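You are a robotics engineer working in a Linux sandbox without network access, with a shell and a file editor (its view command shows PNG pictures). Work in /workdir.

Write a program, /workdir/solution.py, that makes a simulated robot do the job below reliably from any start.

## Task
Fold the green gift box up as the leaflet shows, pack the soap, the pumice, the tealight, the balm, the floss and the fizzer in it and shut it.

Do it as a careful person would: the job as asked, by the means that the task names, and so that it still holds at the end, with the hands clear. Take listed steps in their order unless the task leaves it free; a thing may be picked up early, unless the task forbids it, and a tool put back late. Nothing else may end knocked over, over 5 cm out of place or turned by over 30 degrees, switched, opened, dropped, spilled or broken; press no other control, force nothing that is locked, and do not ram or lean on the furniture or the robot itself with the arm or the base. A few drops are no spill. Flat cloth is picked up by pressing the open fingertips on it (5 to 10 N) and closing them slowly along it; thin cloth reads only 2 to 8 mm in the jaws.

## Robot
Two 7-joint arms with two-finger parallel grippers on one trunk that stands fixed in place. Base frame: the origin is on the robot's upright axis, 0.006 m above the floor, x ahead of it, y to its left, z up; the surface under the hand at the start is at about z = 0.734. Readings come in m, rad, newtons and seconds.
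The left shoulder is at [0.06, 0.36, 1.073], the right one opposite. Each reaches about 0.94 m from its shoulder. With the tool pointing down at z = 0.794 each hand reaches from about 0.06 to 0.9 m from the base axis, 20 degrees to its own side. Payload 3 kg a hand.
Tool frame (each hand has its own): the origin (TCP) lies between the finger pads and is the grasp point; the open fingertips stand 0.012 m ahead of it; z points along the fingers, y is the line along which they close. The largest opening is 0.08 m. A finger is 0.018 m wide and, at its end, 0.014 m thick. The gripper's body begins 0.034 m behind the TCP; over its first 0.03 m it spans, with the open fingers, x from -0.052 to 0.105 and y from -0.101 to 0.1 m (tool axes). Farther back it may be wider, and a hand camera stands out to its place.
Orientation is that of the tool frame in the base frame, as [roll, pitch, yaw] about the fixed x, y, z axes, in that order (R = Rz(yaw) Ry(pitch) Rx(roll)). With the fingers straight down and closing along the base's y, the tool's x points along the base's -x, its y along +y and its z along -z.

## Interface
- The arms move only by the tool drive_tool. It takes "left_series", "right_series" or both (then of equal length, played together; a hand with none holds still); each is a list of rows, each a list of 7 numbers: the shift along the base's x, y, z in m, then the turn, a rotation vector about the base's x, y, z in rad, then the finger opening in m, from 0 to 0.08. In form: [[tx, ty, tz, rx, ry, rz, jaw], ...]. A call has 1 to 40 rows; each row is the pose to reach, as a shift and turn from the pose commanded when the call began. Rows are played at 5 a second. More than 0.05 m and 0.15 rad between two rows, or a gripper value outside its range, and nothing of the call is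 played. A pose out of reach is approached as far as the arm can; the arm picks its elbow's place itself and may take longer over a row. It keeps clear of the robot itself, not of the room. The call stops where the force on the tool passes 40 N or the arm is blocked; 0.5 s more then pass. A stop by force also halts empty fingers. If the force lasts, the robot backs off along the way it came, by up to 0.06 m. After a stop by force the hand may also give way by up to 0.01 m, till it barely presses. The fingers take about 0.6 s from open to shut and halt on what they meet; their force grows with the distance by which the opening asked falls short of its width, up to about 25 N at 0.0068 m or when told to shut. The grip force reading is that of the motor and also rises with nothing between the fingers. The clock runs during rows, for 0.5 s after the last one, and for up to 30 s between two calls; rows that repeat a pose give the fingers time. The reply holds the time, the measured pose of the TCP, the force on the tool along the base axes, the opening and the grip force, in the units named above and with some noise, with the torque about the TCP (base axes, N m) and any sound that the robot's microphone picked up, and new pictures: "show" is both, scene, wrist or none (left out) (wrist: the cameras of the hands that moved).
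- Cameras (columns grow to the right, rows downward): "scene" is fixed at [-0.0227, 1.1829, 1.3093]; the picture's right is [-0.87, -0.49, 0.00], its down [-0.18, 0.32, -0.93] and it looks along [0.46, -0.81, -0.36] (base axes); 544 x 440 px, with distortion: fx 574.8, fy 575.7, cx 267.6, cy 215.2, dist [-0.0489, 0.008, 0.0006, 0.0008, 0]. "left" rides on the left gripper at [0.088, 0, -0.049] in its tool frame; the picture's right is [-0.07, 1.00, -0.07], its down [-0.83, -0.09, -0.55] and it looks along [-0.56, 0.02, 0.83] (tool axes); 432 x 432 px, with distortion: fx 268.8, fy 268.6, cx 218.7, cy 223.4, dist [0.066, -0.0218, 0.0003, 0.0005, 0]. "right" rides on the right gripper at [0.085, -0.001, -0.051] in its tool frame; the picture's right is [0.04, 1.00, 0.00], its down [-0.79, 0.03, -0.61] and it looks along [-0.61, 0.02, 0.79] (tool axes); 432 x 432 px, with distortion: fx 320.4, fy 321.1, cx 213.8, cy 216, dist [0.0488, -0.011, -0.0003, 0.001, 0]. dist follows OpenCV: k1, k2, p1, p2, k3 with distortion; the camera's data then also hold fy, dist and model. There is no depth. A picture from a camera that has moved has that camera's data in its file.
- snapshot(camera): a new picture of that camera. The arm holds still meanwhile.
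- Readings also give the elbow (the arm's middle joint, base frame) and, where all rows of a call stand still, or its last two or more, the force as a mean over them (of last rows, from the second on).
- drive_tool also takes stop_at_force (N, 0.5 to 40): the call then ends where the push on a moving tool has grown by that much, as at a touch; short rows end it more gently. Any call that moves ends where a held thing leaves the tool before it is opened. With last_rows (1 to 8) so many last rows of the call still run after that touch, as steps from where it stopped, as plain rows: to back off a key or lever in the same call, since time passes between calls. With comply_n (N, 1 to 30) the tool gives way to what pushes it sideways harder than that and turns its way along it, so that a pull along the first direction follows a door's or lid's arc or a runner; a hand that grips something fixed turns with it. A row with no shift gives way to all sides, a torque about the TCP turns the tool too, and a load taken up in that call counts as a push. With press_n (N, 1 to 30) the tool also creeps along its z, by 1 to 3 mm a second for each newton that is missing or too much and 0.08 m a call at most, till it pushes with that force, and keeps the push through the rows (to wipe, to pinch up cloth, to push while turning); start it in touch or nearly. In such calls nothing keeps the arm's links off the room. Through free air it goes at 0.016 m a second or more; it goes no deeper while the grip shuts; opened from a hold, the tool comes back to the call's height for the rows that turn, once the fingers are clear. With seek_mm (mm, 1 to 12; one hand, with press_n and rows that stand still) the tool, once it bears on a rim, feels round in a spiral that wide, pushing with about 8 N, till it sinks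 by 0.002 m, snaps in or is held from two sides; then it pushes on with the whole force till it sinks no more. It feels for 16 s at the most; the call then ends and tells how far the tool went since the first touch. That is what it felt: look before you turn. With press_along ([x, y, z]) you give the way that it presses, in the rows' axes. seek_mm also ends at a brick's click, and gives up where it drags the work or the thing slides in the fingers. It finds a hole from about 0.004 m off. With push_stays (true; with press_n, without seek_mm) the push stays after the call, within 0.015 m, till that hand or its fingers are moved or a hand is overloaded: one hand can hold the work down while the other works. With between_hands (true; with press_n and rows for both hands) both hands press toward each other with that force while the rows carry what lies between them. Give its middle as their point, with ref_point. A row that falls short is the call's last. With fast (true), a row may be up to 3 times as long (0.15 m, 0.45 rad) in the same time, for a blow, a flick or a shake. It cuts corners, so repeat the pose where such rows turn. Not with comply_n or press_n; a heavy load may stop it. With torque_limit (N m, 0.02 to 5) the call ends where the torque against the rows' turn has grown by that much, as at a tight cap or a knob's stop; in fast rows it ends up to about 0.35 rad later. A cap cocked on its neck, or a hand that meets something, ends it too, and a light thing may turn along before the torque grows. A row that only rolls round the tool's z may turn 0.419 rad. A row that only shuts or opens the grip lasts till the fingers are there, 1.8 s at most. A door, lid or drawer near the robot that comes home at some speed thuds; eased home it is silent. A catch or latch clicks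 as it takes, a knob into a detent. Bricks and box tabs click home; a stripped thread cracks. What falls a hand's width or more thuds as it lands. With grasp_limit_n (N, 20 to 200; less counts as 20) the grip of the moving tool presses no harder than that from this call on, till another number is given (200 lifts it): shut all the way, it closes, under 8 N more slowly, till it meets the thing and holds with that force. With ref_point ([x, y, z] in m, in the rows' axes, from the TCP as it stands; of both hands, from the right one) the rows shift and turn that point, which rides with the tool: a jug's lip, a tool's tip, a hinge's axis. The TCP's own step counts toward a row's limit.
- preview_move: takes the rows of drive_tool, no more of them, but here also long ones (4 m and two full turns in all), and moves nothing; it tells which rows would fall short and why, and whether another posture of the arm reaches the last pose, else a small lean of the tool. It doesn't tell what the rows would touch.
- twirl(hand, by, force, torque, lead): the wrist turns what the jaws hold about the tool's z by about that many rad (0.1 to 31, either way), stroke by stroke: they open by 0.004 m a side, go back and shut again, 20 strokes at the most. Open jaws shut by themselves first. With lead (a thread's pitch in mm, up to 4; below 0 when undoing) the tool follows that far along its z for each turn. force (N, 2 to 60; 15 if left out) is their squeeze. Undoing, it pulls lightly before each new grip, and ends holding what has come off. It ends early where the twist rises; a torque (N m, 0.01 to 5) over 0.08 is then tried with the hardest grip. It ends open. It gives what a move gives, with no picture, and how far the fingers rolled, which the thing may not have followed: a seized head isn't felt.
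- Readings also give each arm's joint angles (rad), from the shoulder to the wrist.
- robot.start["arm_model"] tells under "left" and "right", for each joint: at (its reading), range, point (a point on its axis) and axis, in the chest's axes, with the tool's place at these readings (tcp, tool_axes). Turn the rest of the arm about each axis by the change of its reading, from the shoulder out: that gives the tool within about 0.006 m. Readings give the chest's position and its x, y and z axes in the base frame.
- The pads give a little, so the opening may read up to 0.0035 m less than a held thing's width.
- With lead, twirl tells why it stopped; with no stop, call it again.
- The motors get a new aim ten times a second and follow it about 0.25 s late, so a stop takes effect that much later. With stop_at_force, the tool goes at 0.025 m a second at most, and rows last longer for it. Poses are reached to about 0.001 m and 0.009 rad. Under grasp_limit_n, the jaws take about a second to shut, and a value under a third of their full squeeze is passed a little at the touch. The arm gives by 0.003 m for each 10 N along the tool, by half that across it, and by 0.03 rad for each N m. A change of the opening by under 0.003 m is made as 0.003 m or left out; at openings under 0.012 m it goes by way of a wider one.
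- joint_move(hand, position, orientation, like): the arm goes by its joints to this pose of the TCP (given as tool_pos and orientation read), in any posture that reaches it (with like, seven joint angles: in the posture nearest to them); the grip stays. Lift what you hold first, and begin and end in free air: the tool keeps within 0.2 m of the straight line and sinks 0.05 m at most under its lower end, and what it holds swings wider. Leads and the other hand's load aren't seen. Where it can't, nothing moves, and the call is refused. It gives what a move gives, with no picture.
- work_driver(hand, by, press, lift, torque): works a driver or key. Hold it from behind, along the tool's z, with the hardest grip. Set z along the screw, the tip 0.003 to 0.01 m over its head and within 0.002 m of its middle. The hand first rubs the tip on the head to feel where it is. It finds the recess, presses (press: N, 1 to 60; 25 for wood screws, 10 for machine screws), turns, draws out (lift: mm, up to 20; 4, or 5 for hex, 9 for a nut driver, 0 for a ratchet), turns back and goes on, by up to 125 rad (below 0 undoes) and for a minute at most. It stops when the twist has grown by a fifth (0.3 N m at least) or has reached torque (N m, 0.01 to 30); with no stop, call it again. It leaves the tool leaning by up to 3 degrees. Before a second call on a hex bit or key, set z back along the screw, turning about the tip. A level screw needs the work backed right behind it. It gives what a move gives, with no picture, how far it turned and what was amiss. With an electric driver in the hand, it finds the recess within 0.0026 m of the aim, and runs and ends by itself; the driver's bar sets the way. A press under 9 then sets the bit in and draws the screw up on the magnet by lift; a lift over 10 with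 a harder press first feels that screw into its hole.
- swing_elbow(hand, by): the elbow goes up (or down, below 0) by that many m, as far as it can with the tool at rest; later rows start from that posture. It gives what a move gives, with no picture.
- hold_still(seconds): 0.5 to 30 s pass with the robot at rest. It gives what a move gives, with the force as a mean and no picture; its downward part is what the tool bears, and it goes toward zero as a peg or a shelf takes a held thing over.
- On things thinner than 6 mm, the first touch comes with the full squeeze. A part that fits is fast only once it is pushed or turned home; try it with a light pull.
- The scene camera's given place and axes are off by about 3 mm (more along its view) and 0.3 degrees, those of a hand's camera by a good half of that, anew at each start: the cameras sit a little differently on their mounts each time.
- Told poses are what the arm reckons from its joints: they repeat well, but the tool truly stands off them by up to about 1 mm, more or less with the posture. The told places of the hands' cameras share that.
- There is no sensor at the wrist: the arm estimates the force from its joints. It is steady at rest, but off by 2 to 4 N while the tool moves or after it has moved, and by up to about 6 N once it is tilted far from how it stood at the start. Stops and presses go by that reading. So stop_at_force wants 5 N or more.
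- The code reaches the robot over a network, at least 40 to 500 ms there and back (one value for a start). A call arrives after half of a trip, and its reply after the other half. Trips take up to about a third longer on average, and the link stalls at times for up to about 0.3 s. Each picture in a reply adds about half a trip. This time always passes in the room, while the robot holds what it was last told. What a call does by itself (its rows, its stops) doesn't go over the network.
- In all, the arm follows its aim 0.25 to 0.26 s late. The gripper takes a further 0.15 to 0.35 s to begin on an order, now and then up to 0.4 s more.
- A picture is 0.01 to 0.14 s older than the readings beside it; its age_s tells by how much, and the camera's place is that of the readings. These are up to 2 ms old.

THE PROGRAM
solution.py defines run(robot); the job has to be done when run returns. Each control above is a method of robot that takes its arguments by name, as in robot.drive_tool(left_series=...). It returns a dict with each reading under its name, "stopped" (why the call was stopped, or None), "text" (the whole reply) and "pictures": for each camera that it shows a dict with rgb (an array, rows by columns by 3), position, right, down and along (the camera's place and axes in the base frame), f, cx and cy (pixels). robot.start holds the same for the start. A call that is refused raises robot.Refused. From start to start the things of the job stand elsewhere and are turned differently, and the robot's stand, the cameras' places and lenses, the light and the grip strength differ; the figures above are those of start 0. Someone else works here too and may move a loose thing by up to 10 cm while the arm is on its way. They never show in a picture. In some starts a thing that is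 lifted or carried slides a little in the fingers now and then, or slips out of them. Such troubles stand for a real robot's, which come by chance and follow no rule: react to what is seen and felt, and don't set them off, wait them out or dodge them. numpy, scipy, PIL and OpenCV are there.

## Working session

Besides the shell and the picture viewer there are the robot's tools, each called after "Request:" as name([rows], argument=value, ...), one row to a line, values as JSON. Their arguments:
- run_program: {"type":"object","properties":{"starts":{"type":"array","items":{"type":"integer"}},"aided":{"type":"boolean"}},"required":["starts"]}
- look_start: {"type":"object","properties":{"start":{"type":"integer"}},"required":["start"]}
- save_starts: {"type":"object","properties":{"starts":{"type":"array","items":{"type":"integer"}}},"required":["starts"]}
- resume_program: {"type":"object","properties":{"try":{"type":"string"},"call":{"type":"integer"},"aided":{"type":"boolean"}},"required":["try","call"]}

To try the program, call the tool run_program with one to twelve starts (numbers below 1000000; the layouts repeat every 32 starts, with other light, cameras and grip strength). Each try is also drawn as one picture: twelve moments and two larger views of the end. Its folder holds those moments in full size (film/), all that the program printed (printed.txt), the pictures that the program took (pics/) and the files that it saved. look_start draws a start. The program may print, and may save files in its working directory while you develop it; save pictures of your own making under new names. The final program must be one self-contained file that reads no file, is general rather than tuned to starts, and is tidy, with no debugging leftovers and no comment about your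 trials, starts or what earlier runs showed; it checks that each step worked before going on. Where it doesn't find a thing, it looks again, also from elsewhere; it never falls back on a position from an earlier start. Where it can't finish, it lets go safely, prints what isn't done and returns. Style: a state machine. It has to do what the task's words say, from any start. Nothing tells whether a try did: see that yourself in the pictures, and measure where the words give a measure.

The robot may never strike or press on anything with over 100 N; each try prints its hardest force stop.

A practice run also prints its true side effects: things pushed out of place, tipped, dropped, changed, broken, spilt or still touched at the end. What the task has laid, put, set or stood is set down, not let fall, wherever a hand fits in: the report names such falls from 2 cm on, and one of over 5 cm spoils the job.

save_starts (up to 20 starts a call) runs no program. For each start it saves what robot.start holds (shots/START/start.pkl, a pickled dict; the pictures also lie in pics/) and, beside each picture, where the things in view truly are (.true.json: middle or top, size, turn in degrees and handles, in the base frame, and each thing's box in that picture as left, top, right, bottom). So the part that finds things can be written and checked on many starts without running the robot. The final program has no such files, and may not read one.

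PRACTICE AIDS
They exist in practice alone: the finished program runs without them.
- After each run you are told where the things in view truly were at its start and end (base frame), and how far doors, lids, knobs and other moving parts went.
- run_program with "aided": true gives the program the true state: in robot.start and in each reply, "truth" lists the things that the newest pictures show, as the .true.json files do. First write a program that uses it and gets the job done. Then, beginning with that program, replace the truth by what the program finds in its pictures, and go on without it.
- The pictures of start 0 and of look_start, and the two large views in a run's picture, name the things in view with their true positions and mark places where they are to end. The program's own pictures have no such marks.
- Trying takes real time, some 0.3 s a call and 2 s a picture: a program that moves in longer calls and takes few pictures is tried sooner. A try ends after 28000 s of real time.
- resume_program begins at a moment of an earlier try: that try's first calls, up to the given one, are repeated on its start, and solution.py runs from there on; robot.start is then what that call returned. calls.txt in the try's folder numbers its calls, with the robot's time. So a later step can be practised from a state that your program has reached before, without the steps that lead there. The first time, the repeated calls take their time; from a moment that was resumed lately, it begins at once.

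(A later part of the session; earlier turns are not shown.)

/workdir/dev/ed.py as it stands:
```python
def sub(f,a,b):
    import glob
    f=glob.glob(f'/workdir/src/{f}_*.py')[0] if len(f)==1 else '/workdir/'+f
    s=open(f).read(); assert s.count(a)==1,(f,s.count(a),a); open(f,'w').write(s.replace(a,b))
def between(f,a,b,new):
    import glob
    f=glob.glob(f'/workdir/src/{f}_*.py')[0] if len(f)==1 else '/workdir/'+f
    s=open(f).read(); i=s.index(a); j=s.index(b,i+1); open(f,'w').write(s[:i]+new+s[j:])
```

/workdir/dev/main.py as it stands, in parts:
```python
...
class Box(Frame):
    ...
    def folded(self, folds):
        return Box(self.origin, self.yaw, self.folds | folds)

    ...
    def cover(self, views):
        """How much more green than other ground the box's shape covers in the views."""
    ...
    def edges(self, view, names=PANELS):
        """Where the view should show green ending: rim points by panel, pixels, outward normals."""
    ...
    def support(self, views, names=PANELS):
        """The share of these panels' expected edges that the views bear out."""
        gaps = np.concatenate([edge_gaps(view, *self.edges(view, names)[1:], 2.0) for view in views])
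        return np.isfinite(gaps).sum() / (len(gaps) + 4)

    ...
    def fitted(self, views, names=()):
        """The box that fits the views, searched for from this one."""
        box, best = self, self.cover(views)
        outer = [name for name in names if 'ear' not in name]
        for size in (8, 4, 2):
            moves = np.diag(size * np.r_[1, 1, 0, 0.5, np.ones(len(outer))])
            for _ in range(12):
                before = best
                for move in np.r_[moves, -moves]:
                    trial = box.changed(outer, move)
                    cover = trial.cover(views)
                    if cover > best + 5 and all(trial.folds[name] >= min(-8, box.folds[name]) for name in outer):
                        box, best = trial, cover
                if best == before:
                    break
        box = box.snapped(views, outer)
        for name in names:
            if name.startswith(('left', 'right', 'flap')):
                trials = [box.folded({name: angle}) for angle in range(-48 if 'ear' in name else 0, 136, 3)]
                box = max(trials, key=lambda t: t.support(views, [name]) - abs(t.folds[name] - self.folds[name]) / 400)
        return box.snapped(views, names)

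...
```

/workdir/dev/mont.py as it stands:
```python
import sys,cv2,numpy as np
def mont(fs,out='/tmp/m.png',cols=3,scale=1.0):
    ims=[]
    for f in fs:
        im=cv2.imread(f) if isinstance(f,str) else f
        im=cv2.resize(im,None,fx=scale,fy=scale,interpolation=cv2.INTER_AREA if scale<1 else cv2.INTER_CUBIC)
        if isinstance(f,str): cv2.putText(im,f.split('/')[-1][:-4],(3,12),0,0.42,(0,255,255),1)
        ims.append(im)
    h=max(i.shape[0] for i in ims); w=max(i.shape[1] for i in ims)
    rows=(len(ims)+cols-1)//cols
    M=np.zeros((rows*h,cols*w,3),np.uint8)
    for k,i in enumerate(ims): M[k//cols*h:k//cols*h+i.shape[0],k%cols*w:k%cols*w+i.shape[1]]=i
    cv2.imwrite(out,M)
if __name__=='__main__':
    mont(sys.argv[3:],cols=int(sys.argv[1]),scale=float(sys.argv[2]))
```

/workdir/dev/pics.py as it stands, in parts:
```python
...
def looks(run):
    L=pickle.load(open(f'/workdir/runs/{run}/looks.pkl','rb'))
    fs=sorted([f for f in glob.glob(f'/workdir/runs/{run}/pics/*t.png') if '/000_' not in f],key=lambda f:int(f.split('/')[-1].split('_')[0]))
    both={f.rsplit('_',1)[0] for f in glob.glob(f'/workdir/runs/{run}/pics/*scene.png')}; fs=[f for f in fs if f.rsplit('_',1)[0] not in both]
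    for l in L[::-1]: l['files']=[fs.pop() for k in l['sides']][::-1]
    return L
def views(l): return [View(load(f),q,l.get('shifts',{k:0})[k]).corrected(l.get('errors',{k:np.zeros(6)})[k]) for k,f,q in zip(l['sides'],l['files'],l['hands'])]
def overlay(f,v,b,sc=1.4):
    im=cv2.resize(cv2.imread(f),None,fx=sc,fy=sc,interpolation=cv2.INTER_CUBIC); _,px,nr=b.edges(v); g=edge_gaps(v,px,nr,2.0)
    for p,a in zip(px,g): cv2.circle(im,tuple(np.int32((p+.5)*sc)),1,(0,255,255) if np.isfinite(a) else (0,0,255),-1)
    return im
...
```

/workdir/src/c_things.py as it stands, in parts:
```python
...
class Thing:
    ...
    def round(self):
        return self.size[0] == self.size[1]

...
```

Request:
run_program(starts=[88,90,87,91,92,95,66,68], aided=true)

```text
start 88: the program ran to its end; ended at 887 s after 401 calls; force stops 0; side effects: none; picture: runs/074_start88/film.png
truly, at the start (base frame, m): green gift box middle [0.602, 0.003, 0.747], turned -96.0 degrees; soap middle [0.562, 0.367, 0.754], turned -137.0 degrees; green gift box inside top [0.603, 0.003, 0.748], turned -96.0 degrees; pumice middle [0.491, -0.189, 0.756], turned 140.0 degrees; tealight middle [0.536, 0.239, 0.754], turned 140.0 degrees; balm middle [0.522, -0.31, 0.754], turned -125.0 degrees; floss middle [0.687, -0.172, 0.754], turned -48.0 degrees; fizzer middle [0.72, 0.34, 0.755], turned -84.0 degrees; green gift box left front ear middle [0.53, 0.122, 0.747], turned to 0.0 degrees (shut 90.0, open 0.0); green gift box right back ear middle [0.671, -0.116, 0.747], turned to 0.0 degrees (shut 90.0, open 0.0); green gift box left side middle [0.614, 0.113, 0.747], turned to 0.0 degrees (shut 90.0, open 0.0); green gift box right side middle [0.589, -0.107, 0.747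], turned to 0.0 degrees (shut 90.0, open 0.0); green gift box right lid wing middle [0.753, -0.116, 0.747], turned to 0.0 degrees (shut 90.0, open 0.0); green gift box inner wall middle [0.475, 0.017, 0.747], turned to 0.0 degrees (shut 90.0, open 0.0); green gift box wall top middle [0.497, 0.015, 0.747], turned to -0.0 degrees (shut 90.0, open 0.0); green gift box front wall middle [0.519, 0.012, 0.747], turned to -0.0 degrees (shut 90.0, open 0.0)
truly, at the end (base frame, m): green gift box middle [0.542, 0.0, 0.747], turned -90.0 degrees; green gift box inside top [0.544, 0.0, 0.748], turned -90.0 degrees; green gift box left lid wing middle [0.546, 0.088, 0.772], turned to 87.4 degrees (shut 90.0, open 0.0); green gift box right lid wing middle [0.547, -0.088, 0.772], turned to 86.7 degrees (shut 90.0, open 0.0); green gift box right back ear middle [0.603, -0.07, 0.766], turned to 89.2 degrees (shut 90.0, open 0.0); green gift box left side middle [0.542, 0.091, 0.766], turned to 91.0 degrees (shut 90.0, open 0.0); green gift box right side middle [0.542, -0.092, 0.766], turned to 88.9 degrees (shut 90.0, open 0.0); green gift box lid middle [0.549, 0.0, 0.786], turned to 92.6 degrees (shut 90.0, open 0.0); green gift box back wall middle [0.607, 0.0, 0.766], turned to 86.5 degrees (shut 90.0, open 0.0); green gift box wall top middle [0.481, 0.0, 0.785], turned to 90.6 degrees (shut 90.0, open 0.0); green gift box lid flap middle [0.489, 0.0, 0.772], turned to 86.3 degrees (shut 90.0, open 0.0); green gift box inner wall middle [0.485, 0.0, 0.766], turned to 88.3 degrees (shut 90.0, open 0.0); green gift box front wall middle [0.478, 0.0, 0.766], turned to 89.2 degrees (shut 90.0, open 0.0)
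truly, parts that move: green gift box left front ear turns from 90 (shut) to 0 (open) degrees: 0 at the start, -62.7 to 163.1 on the way, 89.5 at the end; green gift box right back ear turns from 90 (shut) to 0 (open) degrees: 0 at the start, -61.1 to 153 on the way, 89.2 at the end; green gift box left side turns from 90 (shut) to 0 (open) degrees: 0 at the start, 0 to 155.4 on the way, 91 at the end; green gift box right side turns from 90 (shut) to 0 (open) degrees: 0 at the start, 0 to 154.9 on the way, 88.9 at the end; green gift box right lid wing turns from 90 (shut) to 0 (open) degrees: 0 at the start, -0.2 to 103.4 on the way, 86.7 at the end; green gift box inner wall turns from 90 (shut) to 0 (open) degrees: 0 at the start, 0 to 109.2 on the way, 88.3 at the end; green gift box wall top turns from 90 (shut) to 0 (open) degrees: -0 at the start, -0 to 98.1 on the way, 90.6 at the end; green gift box front wall turns from 90 (shut) to 0 (open) degrees: -0 at the start, -0 to 91.7 on the way, 89.2 at the end

start 90: the program ran to its end; ended at 799 s after 381 calls; force stops 0; side effects: none; picture: runs/074_start90/film.png
truly, at the start (base frame, m): green gift box middle [0.608, 0.095, 0.742], turned -59.0 degrees; soap middle [0.518, 0.386, 0.75], turned -71.0 degrees; green gift box inside top [0.61, 0.096, 0.743], turned -59.0 degrees; pumice middle [0.558, 0.292, 0.75], turned 138.0 degrees; tealight middle [0.577, -0.171, 0.748], turned 74.0 degrees; balm middle [0.618, -0.132, 0.749], turned -117.0 degrees; floss middle [0.706, -0.307, 0.75], turned -155.0 degrees; fizzer middle [0.627, 0.386, 0.75], turned 149.0 degrees; green gift box left side middle [0.55, 0.189, 0.742], turned to 0.0 degrees (shut 90.0, open 0.0); green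 gift box left front ear middle [0.479, 0.145, 0.742], turned to 0.0 degrees (shut 90.0, open 0.0); green gift box left back ear middle [0.621, 0.232, 0.742], turned to 0.0 degrees (shut 90.0, open 0.0); green gift box left lid wing middle [0.695, 0.266, 0.742], turned to 0.0 degrees (shut 90.0, open 0.0); green gift box right front ear middle [0.594, -0.043, 0.742], turned to 0.0 degrees (shut 90.0, open 0.0); green gift box front wall middle [0.537, 0.051, 0.742], turned to -0.0 degrees (shut 90.0, open 0.0); green gift box wall top middle [0.518, 0.04, 0.742], turned to -0.0 degrees (shut 90.0, open 0.0); green gift box inner wall middle [0.499, 0.028, 0.742], turned to -0.0 degrees (shut 90.0, open 0.0)
truly, at the end (base frame, m): green gift box inside top [0.581, 0.001, 0.743], turned -86.0 degrees; green gift box right lid wing middle [0.589, -0.087, 0.767], turned to 86.8 degrees (shut 90.0, open 0.0); green gift box left lid wing middle [0.578, 0.088, 0.767], turned to 87.5 degrees (shut 90.0, open 0.0); green gift box right side middle [0.585, -0.091, 0.761], turned to 89.1 degrees (shut 90.0, open 0.0); green gift box left side middle [0.573, 0.092, 0.761], turned to 91.3 degrees (shut 90.0, open 0.0); green gift box lid middle [0.586, 0.001, 0.781], turned to 92.6 degrees (shut 90.0, open 0.0); green gift box back wall middle [0.644, 0.005, 0.761], turned to 86.5 degrees (shut 90.0, open 0.0); green gift box wall top middle [0.518, -0.003, 0.78], turned to 91.7 degrees (shut 90.0, open 0.0); green gift box lid flap middle [0.526, -0.003, 0.767], turned to 86.3 degrees (shut 90.0, open 0.0); green gift box inner wall middle [0.522, -0.003, 0.761], turned to 87.3 degrees (shut 90.0, open 0.0); green gift box front wall middle [0.515, -0.003, 0.761], turned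 to 89.2 degrees (shut 90.0, open 0.0); leaflet middle [1.021, 0.09, 0.873], turned -81.0 degrees
truly, parts that move: green gift box left side turns from 90 (shut) to 0 (open) degrees: 0 at the start, 0 to 156 on the way, 91.3 at the end; green gift box left front ear turns from 90 (shut) to 0 (open) degrees: 0 at the start, -64.5 to 161.2 on the way, 89.5 at the end; green gift box left back ear turns from 90 (shut) to 0 (open) degrees: 0 at the start, -64.5 to 154.1 on the way, 89.3 at the end; green gift box left lid wing turns from 90 (shut) to 0 (open) degrees: 0 at the start, -0.2 to 102.9 on the way, 87.5 at the end; green gift box right front ear turns from 90 (shut) to 0 (open) degrees: 0 at the start, -61.1 to 158.6 on the way, 89.5 at the end; green gift box front wall turns from 90 (shut) to 0 (open) degrees: -0 at the start, -0 to 91.6 on the way, 89.2 at the end; green gift box wall top turns from 90 (shut) to 0 (open) degrees: -0 at the start, -0 to 98.4 on the way, 91.7 at the end; green gift box inner wall turns from 90 (shut) to 0 (open) degrees: -0 at the start, -0 to 110.7 on the way, 87.3 at the end

start 87: the program ran to its end; ended at 908 s after 396 calls; force stops 0; side effects: none; picture: runs/074_start87/film.png
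truly, at the start (base frame, m): green gift box middle [0.595, -0.038, 0.735], turned -104.0 degrees; soap middle [0.716, -0.232, 0.743], turned -61.0 degrees; green gift box inside top [0.597, -0.038, 0.737], turned -104.0 degrees; pumice middle [0.52, -0.222, 0.743], turned -34.0 degrees; tealight middle [0.505, 0.289, 0.742], turned 49.0 degrees; balm middle [0.519, -0.28, 0.743], turned -177.0 degrees; floss middle [0.412, 0.207, 0.742], turned -145.0 degrees; fizzer middle [0.709, 0.106, 0.743], turned 34.0 degrees; green gift box left front ear middle [0.539, 0.09, 0.735], turned to 0.0 degrees (shut 90.0, open 0.0); green gift box left side middle [0.621, 0.07, 0.735], turned to 0.0 degrees (shut 90.0, open 0.0); green gift box inner wall middle [0.471, -0.007, 0.735], turned to 0.0 degrees (shut 90.0, open 0.0); green gift box wall top middle [0.492, -0.012, 0.735], turned to -0.0 degrees (shut 90.0, open 0.0); green gift box front wall middle [0.514, -0.018, 0.735], turned to -0.0 degrees (shut 90.0, open 0.0); green gift box left back ear middle [0.701, 0.05, 0.735], turned to 0.0 degrees (shut 90.0, open 0.0); green gift box right side middle [0.569, -0.145, 0.735], turned to 0.0 degrees (shut 90.0, open 0.0); green gift box right back ear middle [0.649, -0.164, 0.735], turned to 0.0 degrees (shut 90.0, open 0.0)
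truly, at the end (base frame, m): green gift box middle [0.491, -0.002, 0.735], turned -84.0 degrees; green gift box inside top [0.493, -0.002, 0.737], turned -84.0 degrees; green gift box right lid wing middle [0.504, -0.089, 0.76], turned to 86.8 degrees (shut 90.0, open 0.0); green gift box left lid wing middle [0.487, 0.086, 0.76], turned to 87.5 degrees (shut 90.0, open 0.0); green gift box right side middle [0.5, -0.093, 0.754], turned to 89.1 degrees (shut 90.0, open 0.0); green gift box left side middle [0.483, 0.089, 0.754], turned to 91.5 degrees (shut 90.0, open 0.0); green gift box lid middle [0.499, -0.001, 0.774], turned to 92.6 degrees (shut 90.0, open 0.0); green gift box back wall middle [0.556, 0.004, 0.754], turned to 86.5 degrees (shut 90.0, open 0.0); green gift box wall top middle [0.431, -0.008, 0.773], turned to 91.6 degrees (shut 90.0, open 0.0); green gift box lid flap middle [0.439, -0.007, 0.76], turned to 86.3 degrees (shut 90.0, open 0.0); green gift box inner wall middle [0.434, -0.008, 0.754], turned to 87.4 degrees (shut 90.0, open 0.0); green gift box front wall middle [0.427, -0.008, 0.754], turned to 89.2 degrees (shut 90.0, open 0.0); leaflet middle [0.956, 0.03, 0.866], turned -86.0 degrees
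truly, parts that move: green gift box left front ear turns from 90 (shut) to 0 (open) degrees: 0 at the start, -68.3 to 161.3 on the way, 89.5 at the end; green gift box left side turns from 90 (shut) to 0 (open) degrees: 0 at the start, 0 to 157.2 on the way, 91.5 at the end; green gift box inner wall turns from 90 (shut) to 0 (open) degrees: 0 at the start, 0 to 109.9 on the way, 87.4 at the end; green gift box wall top turns from 90 (shut) to 0 (open) degrees: -0 at the start, -0 to 98.5 on the way, 91.6 at the end; green gift box front wall turns from 90 (shut) to 0 (open) degrees: -0 at the start, -0.1 to 91.6 on the way, 89.2 at the end; green gift box left back ear turns from 90 (shut) to 0 (open) degrees: 0 at the start, -68.3 to 154.7 on the way, 89.3 at the end; green gift box right side turns from 90 (shut) to 0 (open) degrees: 0 at the start, 0 to 156.3 on the way, 89.1 at the end; green gift box right back ear turns from 90 (shut) to 0 (open) degrees: 0 at the start, -65.4 to 155.2 on the way, 89.2 at the end

start 91: the program ran to its end; ended at 938 s after 409 calls; force stops 0; side effects: none; picture: runs/074_start91/film.png
truly, at the start (base frame, m): green gift box middle [0.569, 0.106, 0.743], turned -86.0 degrees; soap middle [0.697, 0.343, 0.75], turned -92.0 degrees; green gift box inside top [0.571, 0.106, 0.744], turned -86.0 degrees; pumice middle [0.55, -0.274, 0.751], turned 87.0 degrees; tealight middle [0.629, 0.334, 0.75], turned 158.0 degrees; balm middle [0.637, -0.231, 0.751], turned -108.0 degrees; floss middle [0.469, 0.378, 0.75], turned -27.0 degrees; fizzer middle [0.562, -0.111, 0.751], turned -25.0 degrees; green gift box left front ear middle [0.478, 0.211, 0.743], turned to 0.0 degrees (shut 90.0, open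 0.0); green gift box left side middle [0.562, 0.216, 0.743], turned to 0.0 degrees (shut 90.0, open 0.0); green gift box right side middle [0.576, -0.005, 0.743], turned to 0.0 degrees (shut 90.0, open 0.0); green gift box right front ear middle [0.492, -0.01, 0.743], turned to 0.0 degrees (shut 90.0, open 0.0); green gift box left back ear middle [0.645, 0.221, 0.743], turned to 0.0 degrees (shut 90.0, open 0.0); green gift box front wall middle [0.486, 0.101, 0.743], turned to -0.0 degrees (shut 90.0, open 0.0); green gift box right back ear middle [0.659, 0.001, 0.743], turned to 0.0 degrees (shut 90.0, open 0.0); green gift box wall top middle [0.464, 0.099, 0.743], turned to -0.0 degrees (shut 90.0, open 0.0)
truly, at the end (base frame, m): green gift box middle [0.544, 0.01, 0.743], turned -84.0 degrees; green gift box inside top [0.546, 0.01, 0.744], turned -84.0 degrees; green gift box right lid wing middle [0.558, -0.077, 0.768], turned to 86.8 degrees (shut 90.0, open 0.0); green gift box left lid wing middle [0.539, 0.097, 0.768], turned to 87.6 degrees (shut 90.0, open 0.0); green gift box right side middle [0.554, -0.082, 0.762], turned to 89.1 degrees (shut 90.0, open 0.0); green gift box left side middle [0.534, 0.1, 0.762], turned to 91.5 degrees (shut 90.0, open 0.0); green gift box lid middle [0.552, 0.01, 0.782], turned to 92.5 degrees (shut 90.0, open 0.0); green gift box back wall middle [0.609, 0.017, 0.762], turned to 86.5 degrees (shut 90.0, open 0.0); green gift box wall top middle [0.484, 0.003, 0.781], turned to 91.7 degrees (shut 90.0, open 0.0); green gift box lid flap middle [0.492, 0.004, 0.768], turned to 86.4 degrees (shut 90.0, open 0.0); green gift box inner wall middle [0.487, 0.003, 0.762], turned to 87.2 degrees (shut 90.0, open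 0.0); green gift box front wall middle [0.48, 0.002, 0.762], turned to 89.2 degrees (shut 90.0, open 0.0); leaflet middle [0.982, 0.092, 0.874], turned -84.0 degrees
truly, parts that move: green gift box left front ear turns from 90 (shut) to 0 (open) degrees: 0 at the start, -61.9 to 162.2 on the way, 89.5 at the end; green gift box left side turns from 90 (shut) to 0 (open) degrees: 0 at the start, 0 to 155.2 on the way, 91.5 at the end; green gift box right side turns from 90 (shut) to 0 (open) degrees: 0 at the start, 0 to 155.3 on the way, 89.1 at the end; green gift box right front ear turns from 90 (shut) to 0 (open) degrees: 0 at the start, -62.1 to 161.1 on the way, 89.5 at the end; green gift box left back ear turns from 90 (shut) to 0 (open) degrees: 0 at the start, -61.9 to 159.2 on the way, 89.3 at the end; green gift box front wall turns from 90 (shut) to 0 (open) degrees: -0 at the start, -0 to 91.7 on the way, 89.2 at the end; green gift box right back ear turns from 90 (shut) to 0 (open) degrees: 0 at the start, -62.1 to 154.4 on the way, 89.2 at the end; green gift box wall top turns from 90 (shut) to 0 (open) degrees: -0 at the start, -0 to 98.6 on the way, 91.7 at the end

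start 92: the program ran to its end; ended at 806 s after 402 calls; force stops 0; side effects: none; picture: runs/074_start92/film.png
truly, at the start (base frame, m): green gift box middle [0.592, -0.009, 0.747], turned -72.0 degrees; soap middle [0.621, -0.42, 0.754], turned 58.0 degrees; green gift box inside top [0.594, -0.008, 0.748], turned -72.0 degrees; pumice middle [0.582, -0.287, 0.756], turned -103.0 degrees; tealight middle [0.556, 0.182, 0.753], turned -78.0 degrees; balm middle [0.597, 0.236, 0.755], turned -128.0 degrees; floss middle [0.603, -0.219, 0.753], turned 15.0 degrees; fizzer middle [0.702, 0.328, 0.754], turned -84.0 degrees; green gift box right front ear middle [0.546, -0.14, 0.747], turned to 0.0 degrees (shut 90.0, open 0.0); green gift box right side middle [0.626, -0.114, 0.747], turned to 0.0 degrees (shut 90.0, open 0.0); green gift box right back ear middle [0.705, -0.088, 0.747], turned to 0.0 degrees (shut 90.0, open 0.0); green gift box left back ear middle [0.636, 0.122, 0.747], turned to 0.0 degrees (shut 90.0, open 0.0); green gift box left lid wing middle [0.716, 0.138, 0.747], turned to 0.0 degrees (shut 90.0, open 0.0); green gift box front wall middle [0.513, -0.035, 0.747], turned to -0.0 degrees (shut 90.0, open 0.0); green gift box left side middle [0.558, 0.096, 0.747], turned to 0.0 degrees (shut 90.0, open 0.0); green gift box wall top middle [0.492, -0.042, 0.747], turned to -0.0 degrees (shut 90.0, open 0.0)
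truly, at the end (base frame, m): green gift box middle [0.585, -0.004, 0.747], turned -93.0 degrees; green gift box inside top [0.586, -0.004, 0.748], turned -93.0 degrees; green gift box left lid wing middle [0.594, 0.084, 0.772], turned to 87.4 degrees (shut 90.0, open 0.0); green gift box right lid wing middle [0.584, -0.092, 0.772], turned to 86.7 degrees (shut 90.0, open 0.0); green gift box left side middle [0.59, 0.087, 0.766], turned to 91.2 degrees (shut 90.0, open 0.0); green gift box right side middle [0.58, -0.095, 0.766], turned to 89.0 degrees (shut 90.0, open 0.0); green gift box lid middle [0.592, -0.004, 0.786], turned to 92.6 degrees (shut 90.0, open 0.0); green gift box back wall middle [0.65, -0.007, 0.766], turned to 86.5 degrees (shut 90.0, open 0.0); green gift box wall top middle [0.524, 0.0, 0.785], turned to 91.0 degrees (shut 90.0, open 0.0); green gift box lid flap middle [0.532, -0.001, 0.772], turned to 86.3 degrees (shut 90.0, open 0.0); green gift box inner wall middle [0.528, 0.0, 0.766], turned to 87.9 degrees (shut 90.0, open 0.0); green gift box front wall middle [0.52, 0.0, 0.766], turned to 89.2 degrees (shut 90.0, open 0.0)
truly, parts that move: green gift box right front ear turns from 90 (shut) to 0 (open) degrees: 0 at the start, -59 to 160.3 on the way, 89.5 at the end; green gift box right side turns from 90 (shut) to 0 (open) degrees: 0 at the start, 0 to 154.3 on the way, 89 at the end; green gift box right back ear turns from 90 (shut) to 0 (open) degrees: 0 at the start, -59 to 156.2 on the way, 89.2 at the end; green gift box left back ear turns from 90 (shut) to 0 (open) degrees: 0 at the start, -62.4 to 153.6 on the way, 89.3 at the end; green gift box left lid wing turns from 90 (shut) to 0 (open) degrees: 0 at the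 start, -0.2 to 103 on the way, 87.4 at the end; green gift box front wall turns from 90 (shut) to 0 (open) degrees: -0 at the start, -0 to 91.6 on the way, 89.2 at the end; green gift box left side turns from 90 (shut) to 0 (open) degrees: 0 at the start, -0.1 to 155.4 on the way, 91.2 at the end; green gift box wall top turns from 90 (shut) to 0 (open) degrees: -0 at the start, -0 to 98.4 on the way, 91 at the end

start 95: the program ran to its end; ended at 1002 s after 437 calls; force stops 0; side effects: none; picture: runs/074_start95/film.png
truly, at the start (base frame, m): green gift box middle [0.546, -0.111, 0.742], turned -74.0 degrees; soap middle [0.666, -0.352, 0.749], turned -5.0 degrees; green gift box inside top [0.548, -0.11, 0.743], turned -74.0 degrees; pumice middle [0.515, 0.138, 0.75], turned 49.0 degrees; tealight middle [0.645, -0.298, 0.748], turned -118.0 degrees; balm middle [0.436, -0.318, 0.75], turned -38.0 degrees; floss middle [0.469, 0.27, 0.748], turned 88.0 degrees; fizzer middle [0.386, 0.123, 0.75], turned 46.0 degrees; green gift box right side middle [0.577, -0.217, 0.742], turned to 0.0 degrees (shut 90.0, open 0.0); green gift box left back ear middle [0.595, 0.018, 0.742], turned to 0.0 degrees (shut 90.0, open 0.0); green gift box right front ear middle [0.496, -0.24, 0.742], turned to 0.0 degrees (shut 90.0, open 0.0); green gift box right back ear middle [0.656, -0.194, 0.742], turned to 0.0 degrees (shut 90.0, open 0.0); green gift box left side middle [0.516, -0.005, 0.742], turned to 0.0 degrees (shut 90.0, open 0.0); green gift box left lid wing middle [0.676, 0.032, 0.742], turned to 0.0 degrees (shut 90.0, open 0.0); green gift box left front ear middle [0.435, -0.028, 0.742], turned to 0.0 degrees (shut 90.0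, open 0.0); green gift box right lid wing middle [0.732, -0.162, 0.742], turned to 0.0 degrees (shut 90.0, open 0.0)
truly, at the end (base frame, m): green gift box inside top [0.461, 0.007, 0.743], turned -87.0 degrees; green gift box left lid wing middle [0.459, 0.094, 0.767], turned to 87.5 degrees (shut 90.0, open 0.0); green gift box right lid wing middle [0.468, -0.081, 0.767], turned to 86.8 degrees (shut 90.0, open 0.0); green gift box left side middle [0.454, 0.097, 0.761], turned to 91.5 degrees (shut 90.0, open 0.0); green gift box right side middle [0.464, -0.085, 0.761], turned to 89.2 degrees (shut 90.0, open 0.0); green gift box lid middle [0.466, 0.007, 0.781], turned to 92.6 degrees (shut 90.0, open 0.0); green gift box back wall middle [0.524, 0.01, 0.761], turned to 86.5 degrees (shut 90.0, open 0.0); green gift box wall top middle [0.398, 0.003, 0.78], turned to 92.5 degrees (shut 90.0, open 0.0); green gift box lid flap middle [0.406, 0.004, 0.767], turned to 86.3 degrees (shut 90.0, open 0.0); green gift box inner wall middle [0.402, 0.003, 0.761], turned to 86.4 degrees (shut 90.0, open 0.0); green gift box front wall middle [0.395, 0.003, 0.761], turned to 89.2 degrees (shut 90.0, open 0.0); leaflet middle [0.885, 0.075, 0.873], turned -72.0 degrees
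truly, parts that move: green gift box right side turns from 90 (shut) to 0 (open) degrees: 0 at the start, -0.1 to 155 on the way, 89.2 at the end; green gift box left back ear turns from 90 (shut) to 0 (open) degrees: 0 at the start, -66 to 158.4 on the way, 89.3 at the end; green gift box right front ear turns from 90 (shut) to 0 (open) degrees: 0 at the start, -61.2 to 159.5 on the way, 89.5 at the end; green gift box right back ear turns from 90 (shut) to 0 (open) degrees: 0 at the start, -61.2 to 153.7 on the way, 89.2 at the end; green gift box left side turns from 90 (shut) to 0 (open) degrees: 0 at the start, 0 to 156.5 on the way, 91.5 at the end; green gift box left lid wing turns from 90 (shut) to 0 (open) degrees: 0 at the start, 0 to 102.9 on the way, 87.5 at the end; green gift box left front ear turns from 90 (shut) to 0 (open) degrees: 0 at the start, -66.1 to 158.4 on the way, 89.5 at the end; green gift box right lid wing turns from 90 (shut) to 0 (open) degrees: 0 at the start, -0.1 to 103.9 on the way, 86.8 at the end

start 66: the program ran to its end; ended at 869 s after 406 calls; force stops 0; side effects: none; picture: runs/074_start66/film.png
truly, at the start (base frame, m): green gift box middle [0.565, -0.05, 0.744], turned -91.0 degrees; soap middle [0.594, -0.245, 0.751], turned -68.0 degrees; green gift box inside top [0.567, -0.05, 0.745], turned -91.0 degrees; pumice middle [0.498, -0.223, 0.752], turned -56.0 degrees; tealight middle [0.531, -0.448, 0.751], turned 33.0 degrees; balm middle [0.578, 0.2, 0.752], turned -120.0 degrees; floss middle [0.712, 0.224, 0.751], turned -158.0 degrees; fizzer middle [0.531, 0.302, 0.752], turned -125.0 degrees; green gift box left back ear middle [0.649, 0.059, 0.744], turned to 0.0 degrees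 (shut 90.0, open 0.0); green gift box left side middle [0.567, 0.061, 0.744], turned to 0.0 degrees (shut 90.0, open 0.0); green gift box right side middle [0.563, -0.161, 0.744], turned to 0.0 degrees (shut 90.0, open 0.0); green gift box right front ear middle [0.479, -0.159, 0.744], turned to 0.0 degrees (shut 90.0, open 0.0); green gift box left lid wing middle [0.73, 0.048, 0.744], turned to 0.0 degrees (shut 90.0, open 0.0); green gift box right back ear middle [0.646, -0.161, 0.744], turned to 0.0 degrees (shut 90.0, open 0.0); green gift box left front ear middle [0.482, 0.062, 0.744], turned to 0.0 degrees (shut 90.0, open 0.0); green gift box right lid wing middle [0.727, -0.153, 0.744], turned to 0.0 degrees (shut 90.0, open 0.0)
truly, at the end (base frame, m): green gift box middle [0.502, 0.001, 0.744], turned -91.0 degrees; green gift box inside top [0.504, 0.001, 0.745], turned -91.0 degrees; green gift box right lid wing middle [0.506, -0.087, 0.768], turned to 86.8 degrees (shut 90.0, open 0.0); green gift box left lid wing middle [0.508, 0.088, 0.768], turned to 87.3 degrees (shut 90.0, open 0.0); green gift box right side middle [0.501, -0.091, 0.763], turned to 88.9 degrees (shut 90.0, open 0.0); green gift box left side middle [0.503, 0.092, 0.763], turned to 90.7 degrees (shut 90.0, open 0.0); green gift box lid middle [0.51, 0.001, 0.782], turned to 93.2 degrees (shut 90.0, open 0.0); green gift box back wall middle [0.568, 0.0, 0.763], turned to 86.6 degrees (shut 90.0, open 0.0); green gift box wall top middle [0.441, 0.001, 0.782], turned to 90.6 degrees (shut 90.0, open 0.0); green gift box lid flap middle [0.45, 0.001, 0.767], turned to 85.8 degrees (shut 90.0, open 0.0); green gift box inner wall middle [0.445, 0.001, 0.763], turned to 88.4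 degrees (shut 90.0, open 0.0); green gift box front wall middle [0.438, 0.002, 0.763], turned to 89.2 degrees (shut 90.0, open 0.0); leaflet middle [0.973, -0.068, 0.875], turned -93.0 degrees
truly, parts that move: green gift box left back ear turns from 90 (shut) to 0 (open) degrees: 0 at the start, -63.8 to 155.9 on the way, 89.3 at the end; green gift box left side turns from 90 (shut) to 0 (open) degrees: 0 at the start, 0 to 155.8 on the way, 90.7 at the end; green gift box right side turns from 90 (shut) to 0 (open) degrees: 0 at the start, 0 to 156.9 on the way, 88.9 at the end; green gift box right front ear turns from 90 (shut) to 0 (open) degrees: 0 at the start, -67.3 to 159.3 on the way, 89.5 at the end; green gift box left lid wing turns from 90 (shut) to 0 (open) degrees: 0 at the start, -0.2 to 102.8 on the way, 87.3 at the end; green gift box right back ear turns from 90 (shut) to 0 (open) degrees: 0 at the start, -67.3 to 154.4 on the way, 89.2 at the end; green gift box left front ear turns from 90 (shut) to 0 (open) degrees: 0 at the start, -63.8 to 159 on the way, 89.5 at the end; green gift box right lid wing turns from 90 (shut) to 0 (open) degrees: 0 at the start, -0.5 to 103.4 on the way, 86.8 at the end

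start 68: the program ran to its end; ended at 876 s after 424 calls; force stops 0; side effects: none; picture: runs/074_start68/film.png
truly, at the start (base frame, m): green gift box middle [0.625, 0.028, 0.743], turned -60.0 degrees; soap middle [0.451, 0.105, 0.75], turned -160.0 degrees; green gift box inside top [0.627, 0.029, 0.744], turned -60.0 degrees; pumice middle [0.692, -0.254, 0.751], turned 142.0 degrees; tealight middle [0.51, -0.228, 0.749], turned -138.0 degrees; balm middle [0.478, 0.297, 0.75], turned -163.0 degrees; floss middle [0.564, -0.318, 0.75], turned -3.0 degrees; fizzer middle [0.596, 0.224, 0.75], turned -63.0 degrees; green gift box left back ear middle [0.642, 0.165, 0.743], turned to 0.0 degrees (shut 90.0, open 0.0); green gift box left side middle [0.571, 0.124, 0.743], turned to 0.0 degrees (shut 90.0, open 0.0); green gift box left lid wing middle [0.718, 0.197, 0.743], turned to 0.0 degrees (shut 90.0, open 0.0); green gift box left front ear middle [0.498, 0.082, 0.743], turned to 0.0 degrees (shut 90.0, open 0.0); green gift box back wall middle [0.698, 0.069, 0.743], turned to -0.0 degrees (shut 90.0, open 0.0); green gift box right front ear middle [0.607, -0.11, 0.743], turned to 0.0 degrees (shut 90.0, open 0.0); green gift box lid middle [0.765, 0.108, 0.743], turned to -0.0 degrees (shut 90.0, open 0.0); green gift box right side middle [0.68, -0.068, 0.743], turned to 0.0 degrees (shut 90.0, open 0.0)
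truly, at the end (base frame, m): green gift box middle [0.521, 0.014, 0.743], turned -82.0 degrees; green gift box inside top [0.523, 0.014, 0.744], turned -82.0 degrees; green gift box right lid wing middle [0.539, -0.073, 0.768], turned to 86.9 degrees (shut 90.0, open 0.0); green gift box left lid wing middle [0.513, 0.101, 0.768], turned to 87.4 degrees (shut 90.0, open 0.0); green gift box right side middle [0.535, -0.077, 0.762], turned to 89.4 degrees (shut 90.0, open 0.0); green gift box left side middle [0.508, 0.104, 0.762], turned to 91.1 degrees (shut 90.0, open 0.0); green gift box lid middle [0.529, 0.015, 0.782], turned to 92.5 degrees (shut 90.0, open 0.0); green gift box back wall middle [0.586, 0.023, 0.762], turned to 86.5 degrees (shut 90.0, open 0.0); green gift box wall top middle [0.461, 0.005, 0.781], turned to 93.6 degrees (shut 90.0, open 0.0); green gift box lid flap middle [0.469, 0.006, 0.768], turned to 86.4 degrees (shut 90.0, open 0.0); green gift box inner wall middle [0.465, 0.005, 0.762], turned to 85.4 degrees (shut 90.0, open 0.0); green gift box front wall middle [0.458, 0.004, 0.762], turned to 89.2 degrees (shut 90.0, open 0.0); leaflet middle [1.002, 0.022, 0.874], turned -95.0 degrees
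truly, parts that move: green gift box left back ear turns from 90 (shut) to 0 (open) degrees: 0 at the start, -66.6 to 155.7 on the way, 89.3 at the end; green gift box left side turns from 90 (shut) to 0 (open) degrees: 0 at the start, -0.1 to 156.7 on the way, 91.1 at the end; green gift box left lid wing turns from 90 (shut) to 0 (open) degrees: 0 at the start, 0 to 103.1 on the way, 87.4 at the end; green gift box left front ear turns from 90 (shut) to 0 (open) degrees: 0 at the start, -66.7 to 161 on the way, 89.5 at the end; green gift box back wall turns from 90 (shut) to 0 (open) degrees: -0 at the start, -0.1 to 90.7 on the way, 86.5 at the end; green gift box right front ear turns from 90 (shut) to 0 (open) degrees: 0 at the start, -61.6 to 160.8 on the way, 89.5 at the end; green gift box lid turns from 90 (shut) to 0 (open) degrees: -0 at the start, -0.4 to 92.5 on the way, 92.5 at the end; green gift box right side turns from 90 (shut) to 0 (open) degrees: 0 at the start, 0 to 155.1 on the way, 89.4 at the end
```

```bash
cd /workdir && dev/s 8 | cut -c1-600
```

```text
== 074_start66
> feel_table 19 t13  table 742.5 [0.742, 0.745] 394.5 -91.4 [0.98, 0.97, 0.91, 0.89, 0.85, 0.81]
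 28 [-1 err [-0.4 -0.6 -0.7]][1 err [0.1 0.4 0. ]]37 pumi 
raise_sides: the pumice is no longer under the hand
 51 pumi balm soap flos 98 FEEL_B SLIDE 114 RAISE_-1 126 RAISE_1 137 140 SLIDE 151 FOLD_E1 164 FOLD_E-1 177 SLIDE 188 
   LEFT 204 roll_front
 ROLL_F-1 click LOCK_F-1(F2,25) 210 213 CREASE1 231 CREASE-1 247 CREASE1 260 263 soap 281 pumi 300 teal 319 balm 338 flos 359 fizz 378 384LOWER_-1(F6,30) TUCK_F-1 PRESS_-1 
> check_lid 401 t862  box sup 0.66 err [ 0.1 -1.1] 0.4 at [ -3. 108.] 1 ba 99/87 li 81/93
The box is folded, packed and shut.
end 406 868 cpu 34
== 074_start68
> feel_table 19 t13  table 741.6 [0.741, 0.744] 409.5 -83.0 [0.97, 0.97, 0.95, 0.92, 0.87, 0.82]
 29 [-1 err [-0.2 -0.2 -0.2]][1 err [-0.3  0.3 -0.5]]38 soap teal fizz 
raise_sides: the fizzer is no longer under the hand
 72 fizz 88 FEEL_B SLIDE 104 RAISE_-1 117 RAISE_1 128 131 SLIDE 142 FOLD_E1 155 FOLD_E-1 169 SLIDE 180 
   LEFT 194 roll_front
   LEFT 197 roll_front
 click ROLL_F-1 LOCK_F-1 203 206 CREASE1 224 CREASE-1 240 CREASE-1 253 256 soap 273 pumi 292 teal 311 balm 330 flos 349 fizz 
   LEFT 365
pack: stopped in row 17 (left hand): the held thing left the tool
 370 fizz {fizz 0.98 0.5 -1.5  w-0 ((0, 1, 2), 0)} 395 402LOWER_1(F29,6) TUCK_F1 PRESS_1 
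> check_lid 419 t870  box sup 0.82 err [ 0.5 -1.9] 0.5 at [  2. 113.] 1 ba 90/86 li 89/92
The box is folded, packed and shut.
end 424 876 cpu 37
== 074_start87
> feel_table 19 t17  table 733.9 [0.734, 0.737] 379.5 -86.0 [0.97, 0.94, 0.93, 0.86, 0.85, 0.83]
 28 [-1 err [ 0.2 -0.1 -0.1]][1 err [ 0.   0.3 -0. ]]37 flos pumi fizz 75 FEEL_B SLIDE 91 RAISE_-1 104 SLIDE 115 RAISE_1(F25,11) 126 129 SLIDE 140 FOLD_E1 153 FOLD_E-1 166 SLIDE 177 
   LEFT 191 roll_front
   LEFT 194 roll_front
 ROLL_F-1 click LOCK_F-1(F2,26) 200 203 CREASE1 221 CREASE-1 237 CREASE-1 250 253 soap 270 pumi 290 teal 310 balm 329 flos 348 fizz 368 {balm 0.85 -0.2 -3.9  w-1 r7} 374LOWER_-1(F7,34) TUCK_F-1 PRESS_-1 
> check_lid 391 t901  box sup 0.83 err [ 0.2 -1.4] -0.4 at [ 11. 111.] 2 ba 85/86 li 94/93
The box is folded, packed and shut.
end 396 907 cpu 35
== 074_start88
> feel_table 19 t17  table 745.7 [0.745, 0.748] 430.5 -89.6 [0.99, 0.96, 0.93, 0.92, 0.87, 0.74]
 30 [-1 err [-0.3 -0.2 -1.2]][1 err [ 0.2 -0.3 -0.3]]39 pumi teal flos 76 FEEL_B SLIDE 92 RAISE_-1 105 RAISE_1 116 119 SLIDE 130 FOLD_E1 143 FOLD_E-1 156 SLIDE 167 ROLL_F-1 click LOCK_F-1(F3,25) 
> fold_front 188 t399  box sup 0.86 err [ 1.3 -0.4] -0.0 at [ -1. 111.] -0 fr 89 to 52/83 in 54 ls 92/91 rs 91/91
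 191 CREASE1 209 CREASE-1 225 CREASE-1 238 242 soap 259 pumi 278 teal 297 balm 316 flos 335 fizz 
pack: the fizzer is no longer under the hand
 352 fizz 373 379LOWER_1(F26,6) TUCK_F1 PRESS_1 
> check_lid 396 t880  box sup 0.79 err [-0.3 -1.3] -0.1 at [  2. 111.] -1 ba 85/86 li 93/93
The box is folded, packed and shut.
end 401 886 cpu 35
== 074_start90
> feel_table 19 t16  table 740.7 [0.74, 0.743] 468.0 -87.0 [0.99, 0.95, 0.94, 0.93, 0.93, 0.91]
 28 [-1 err [-0.7 -0.6  0.2]][1 err [-0.2  0.6  0.1]]37 teal balm 63 FEEL_B SLIDE 79 RAISE_-1 91 RAISE_1 102 105 SLIDE 116 FOLD_E1 129 FOLD_E-1 142 SLIDE 153 
   LEFT 165 roll_front
 ROLL_F-1 LOCK_F-1(F2,31) 176 click LOCK_F-1(F2,25) 187 190 CREASE1 208 CREASE-1 224 CREASE-1 237 240 soap 258 pumi 277 teal 296 balm 315 flos 334 fizz 353 359LOWER_1(F30,9) TUCK_F1 PRESS_1 
> check_lid 376 t793  box sup 0.72 err [-0.8 -0.2] -0.7 at [  5. 110.] 0 ba 85/86 li 94/93
The box is folded, packed and shut.
end 381 799 cpu 34
== 074_start91
> feel_table 19 t18  table 741.5 [0.741, 0.744] 429.0 -83.8 [0.99, 0.97, 0.96, 0.94, 0.91, 0.82]
 29 [-1 err [ 0.1 -0.2 -0.2]][1 err [-0.   0.1 -0.4]]38 fizz 55 FEEL_B SLIDE 71 RAISE_-1 83 RAISE_1 94 97 SLIDE 108 FOLD_E1 121 FOLD_E-1 134 SLIDE 145 
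   LEFT 160 roll_front
   LEFT 162 roll_front
 ROLL_F-1 click LOCK_F-1 168 171 CREASE1 189 CREASE-1 205 CREASE-1 218 221 soap 
pack: the soap is no longer under the hand
 236 soap 
   LEFT 254
pack: stopped in row 5 (left hand): the held thing left the tool
 259 soap {soap 0.96 1.2 -1.3  1 w-0 ((0, 1, 2), 0)} 285 pumi 304 teal 323 balm 342 flos 362 fizz 381 387LOWER_1(F27,7) TUCK_F1 PRESS_1 
> check_lid 404 t931  box sup 0.84 err [ 0.8 -1.6] 0.2 at [  4. 116.] 0 ba 89/86 li 90/92
The box is folded, packed and shut.
end 409 937 cpu 36
== 074_start92
> feel_table 19 t13  table 745.4 [0.745, 0.748] 472.5 -92.8 [0.98, 0.94, 0.93, 0.89, 0.76, 0.65]
 29 [-1 err [-0.3  0.1 -0.1]][1 err [ 0.1  0.2 -0.2]]38 teal flos 64 balm 78 FEEL_B SLIDE 94 RAISE_-1 107 RAISE_1 118 121 SLIDE 132 FOLD_E1 145 FOLD_E-1 158 SLIDE 169 ROLL_F-1 click LOCK_F-1 190 193 CREASE1 211 CREASE-1 227 CREASE1 240 243 soap 
pack: the soap is no longer under the hand
 258 soap 279 pumi 298 teal 317 balm 336 flos 355 fizz 374 380LOWER_-1(F7,26) TUCK_F-1 PRESS_-1 
> check_lid 397 t800  box sup 0.79 err [-0.3 -0.4] -0.4 at [ -1. 112.] -1 ba 89/86 li 90/93
The box is folded, packed and shut.
end 402 806 cpu 35
== 074_start95
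> feel_table 19 t18  table 740.4 [0.74, 0.743] 343.5 -87.0 [0.95, 0.89, 0.85, 0.81, 0.81, 0.69]
 28 [-1 err [ 0.  -0.1  0.1]][1 err [ 0.2 -0.1 -0.3]]37 fizz flos pumi 75 FEEL_B SLIDE 91 RAISE_-1 103 SLIDE 114 RAISE_1 125 128 SLIDE 139 FOLD_E1 153 SLIDE 
> turn_ears 164 t330  box sup 0.79 err [ 0.1 -0.5] 0.1 at [ 65. 111.] 0 ls 133/93 lfe 4/-36 lbe 3/-28 rs 92/92 rfe 91/89 rbe 91/86
 FOLD_E-1 177 SLIDE 
> fold_front 188 t387  box sup 0.78 err [ 0. -1.] 0.3 at [ 66. 109.] 0 ls 166/92 rs 93/92
   LEFT 203 roll_front
   LEFT 205 roll_front
 ROLL_F-1 click LOCK_F-1 211 214 SLIDE 225 CREASE1 243 CREASE-1 259 CREASE-1 272 275 soap 292 soap 312 pumi 332 teal 351 balm 370 flos 389 fizz 409 415LOWER_-1(F7,31) TUCK_F-1 PRESS_-1 
> check_lid 432 t994  box sup 0.78 err [-0.1 -1.2] 0.1 at [  0. 116.] 0 ba 89/86 li 90/93
The box is folded, packed and shut.
end 437 1001 cpu 37
```

```bash
cd /workdir/dev && cat ov.py; grep "^> \(turn_ears\|fold_front\|raise\)" ../runs/074_start95/log.txt | cut -c1-170; python - <<'E'
from pics import *
from mont import mont
L=looks('074_start95'); ims=[]
for l in L:
    if l['by']=='see_box' and 164<=l['n']<=170:
        vs=views(l); b=l['box'].fitted(vs,l['names']); print(l['n'],{n:round(b.folds[n]) for n in l['names']})
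        ims+=[overlay(f,v,b) for f,v in zip(l['files'],vs)]+[cv2.resize(cv2.cvtColor(np.uint8(127+127*v.green),8),None,fx=1.4,fy=1.4) for v in vs]
        g=b.folded({'left side':92,'left front ear':-36,'left back ear':-28})
        for a in range(75,140,6): t=g.folded({'left side':a}); print(a,round(t.support(vs,['left side']),2),[len(t.edges(v,['left side'])[1]) for v in vs],round(t.cover(vs)))
mont(ims,cols=2,scale=.8)
E
```

```text
import sys; from pics import *
L=looks(sys.argv[1]); ims=[]
for n in map(int,sys.argv[2:]):
    l=min((l for l in L if l['by']=='see_box'),key=lambda l:abs(l['n']-n)); V=views(l); t0=time.time()
    b=l['box'].fitted(V,l['names']); print(l['n'],f'{time.time()-t0:.1f}s',{n:(round(b.folds[n]),l['T'][n]['now'] if n in l['fresh'] else None,round(b.support(V,[n]),2)) for n in PANELS if n in l['names']},b.support(V))
    ims.append(np.hstack([overlay(f,v,b,1.2) for f,v in zip(l['files'],V)]))
cv2.imwrite('/tmp/m.png',np.vstack(ims))
> raise_sides 75 t130  box sup 0.80 err [ 0.8 -0.4] 0.2 at [122. 197.] 13 
> raise_sides 91 t162  box sup 0.78 err [0.1 0.1] -0.0 at [65. 25.] -0 
> raise_sides 103 t197  box sup 0.79 err [ 0.2 -0.6] 0.4 at [66. 25.] 0 ls 92/93 lfe -38/-36 lbe -35/-36
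> raise_sides 114 t216  box sup 0.81 err [ 0.2 -0.6] -0.1 at [-35.  25.] -0 ls 92/93 lfe -37/-36 lbe -36/-36
> raise_sides 125 t250  box sup 0.83 err [0.1 0.4] 0.3 at [-36.  25.] -1 ls 93/93 lfe -37/-36 lbe -37/-36 rs 92/92 rfe -35/-33 rbe -32/-33
> turn_ears 128 t252  box sup 0.85 err [0.1 0.4] 0.3 at [-36.  24.] -1 ls 93/93 lfe -37/-36 lbe -37/-36 rs 92/92 rfe -35/-33 rbe -32/-33
> turn_ears 139 t272  box sup 0.83 err [-0.1 -0.1] -0.2 at [-35. 106.] -0 ls 94/93 lfe -37/-36 lbe -30/-28 rs 91/92 rfe -35/-33 rbe -24/-26
> turn_ears 153 t310  box sup 0.84 err [0.2 0.1] -0.0 at [-35. 107.] -0 ls 93/93 lfe -38/-36 lbe -29/-28 rs 83/84 rfe 92/89 rbe 89/86
> turn_ears 164 t330  box sup 0.79 err [ 0.1 -0.5] 0.1 at [ 65. 111.] 0 ls 133/93 lfe 4/-36 lbe 3/-28 rs 92/92 rfe 91/89 rbe 91/86
> turn_ears 177 t367  box sup 0.83 err [ 0.  -0.5] 0.2 at [ 65. 111.] 0 ls 92/92 lfe 91/89 lbe 93/89 rs 93/92 rfe 91/89 rbe 81/77
> fold_front 188 t387  box sup 0.78 err [ 0. -1.] 0.3 at [ 66. 109.] 0 ls 166/92 rs 93/92
> fold_front 211 t450  box sup 0.91 err [0.4 0.4] 0.2 at [ 64. 110.] 0 fr 90 to 71/84 in 29 ls 93/92 rs 91/92
167 {'left side': 133, 'right side': 92, 'left front ear': 4, 'left back ear': 3, 'right front ear': 91, 'right back ear': 91}
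75 0.01 [60, 31] 25564
81 0.02 [61, 30] 25703
87 0.15 [62, 30] 25814
93 0.69 [62, 30] 25900
99 0.09 [63, 30] 25988
105 0.13 [63, 31] 25944
111 0.2 [62, 30] 25824
117 0.24 [62, 30] 25687
123 0.26 [62, 34] 25538
129 0.45 [31, 29] 25376
135 0.88 [30, 0] 25220
```

View /tmp/m.png

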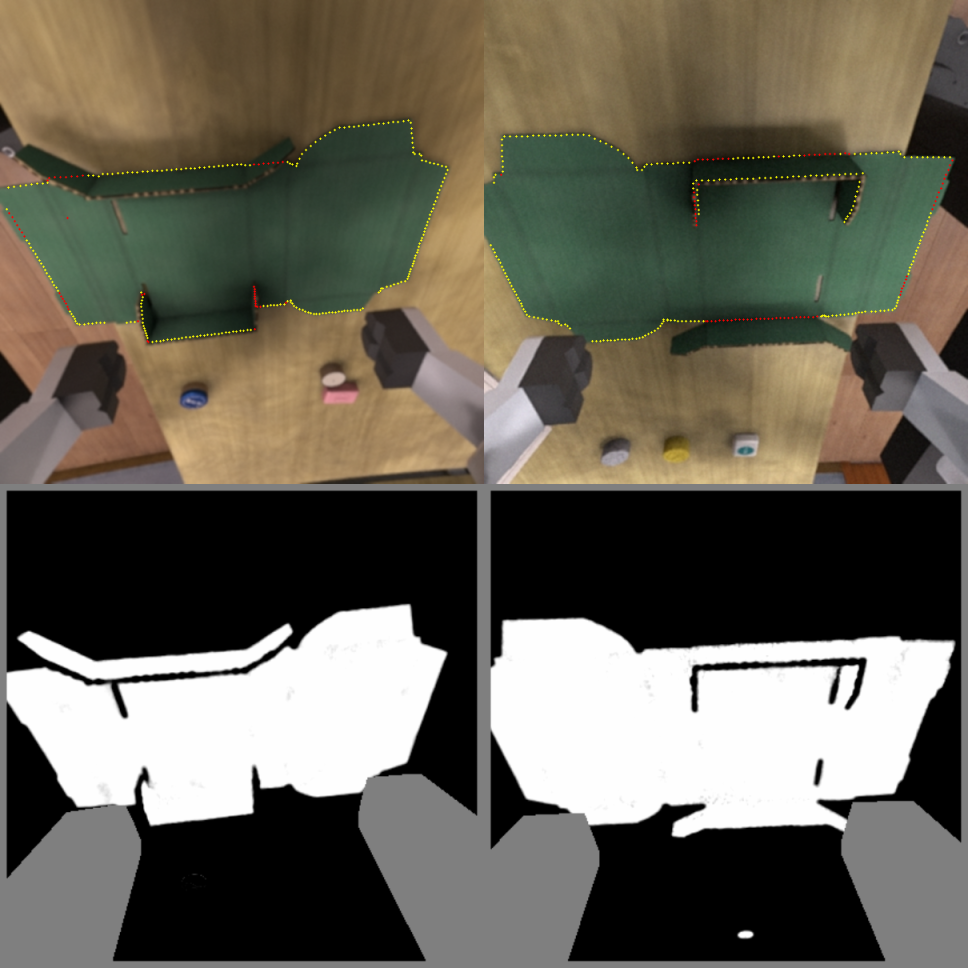

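```bash
cd /workdir/dev && python - <<'E'
from ed import *
sub('b',"else 0, 136, 3)]","else 0, 109, 3)]")
E
./use ""; sed -i "s/^        l=l.rstrip(); m=re/        if 'roll_front' in l and 'LEFT' in l: continue\n        l=l.rstrip(); m=re/" s
```

```text
(no output)
```

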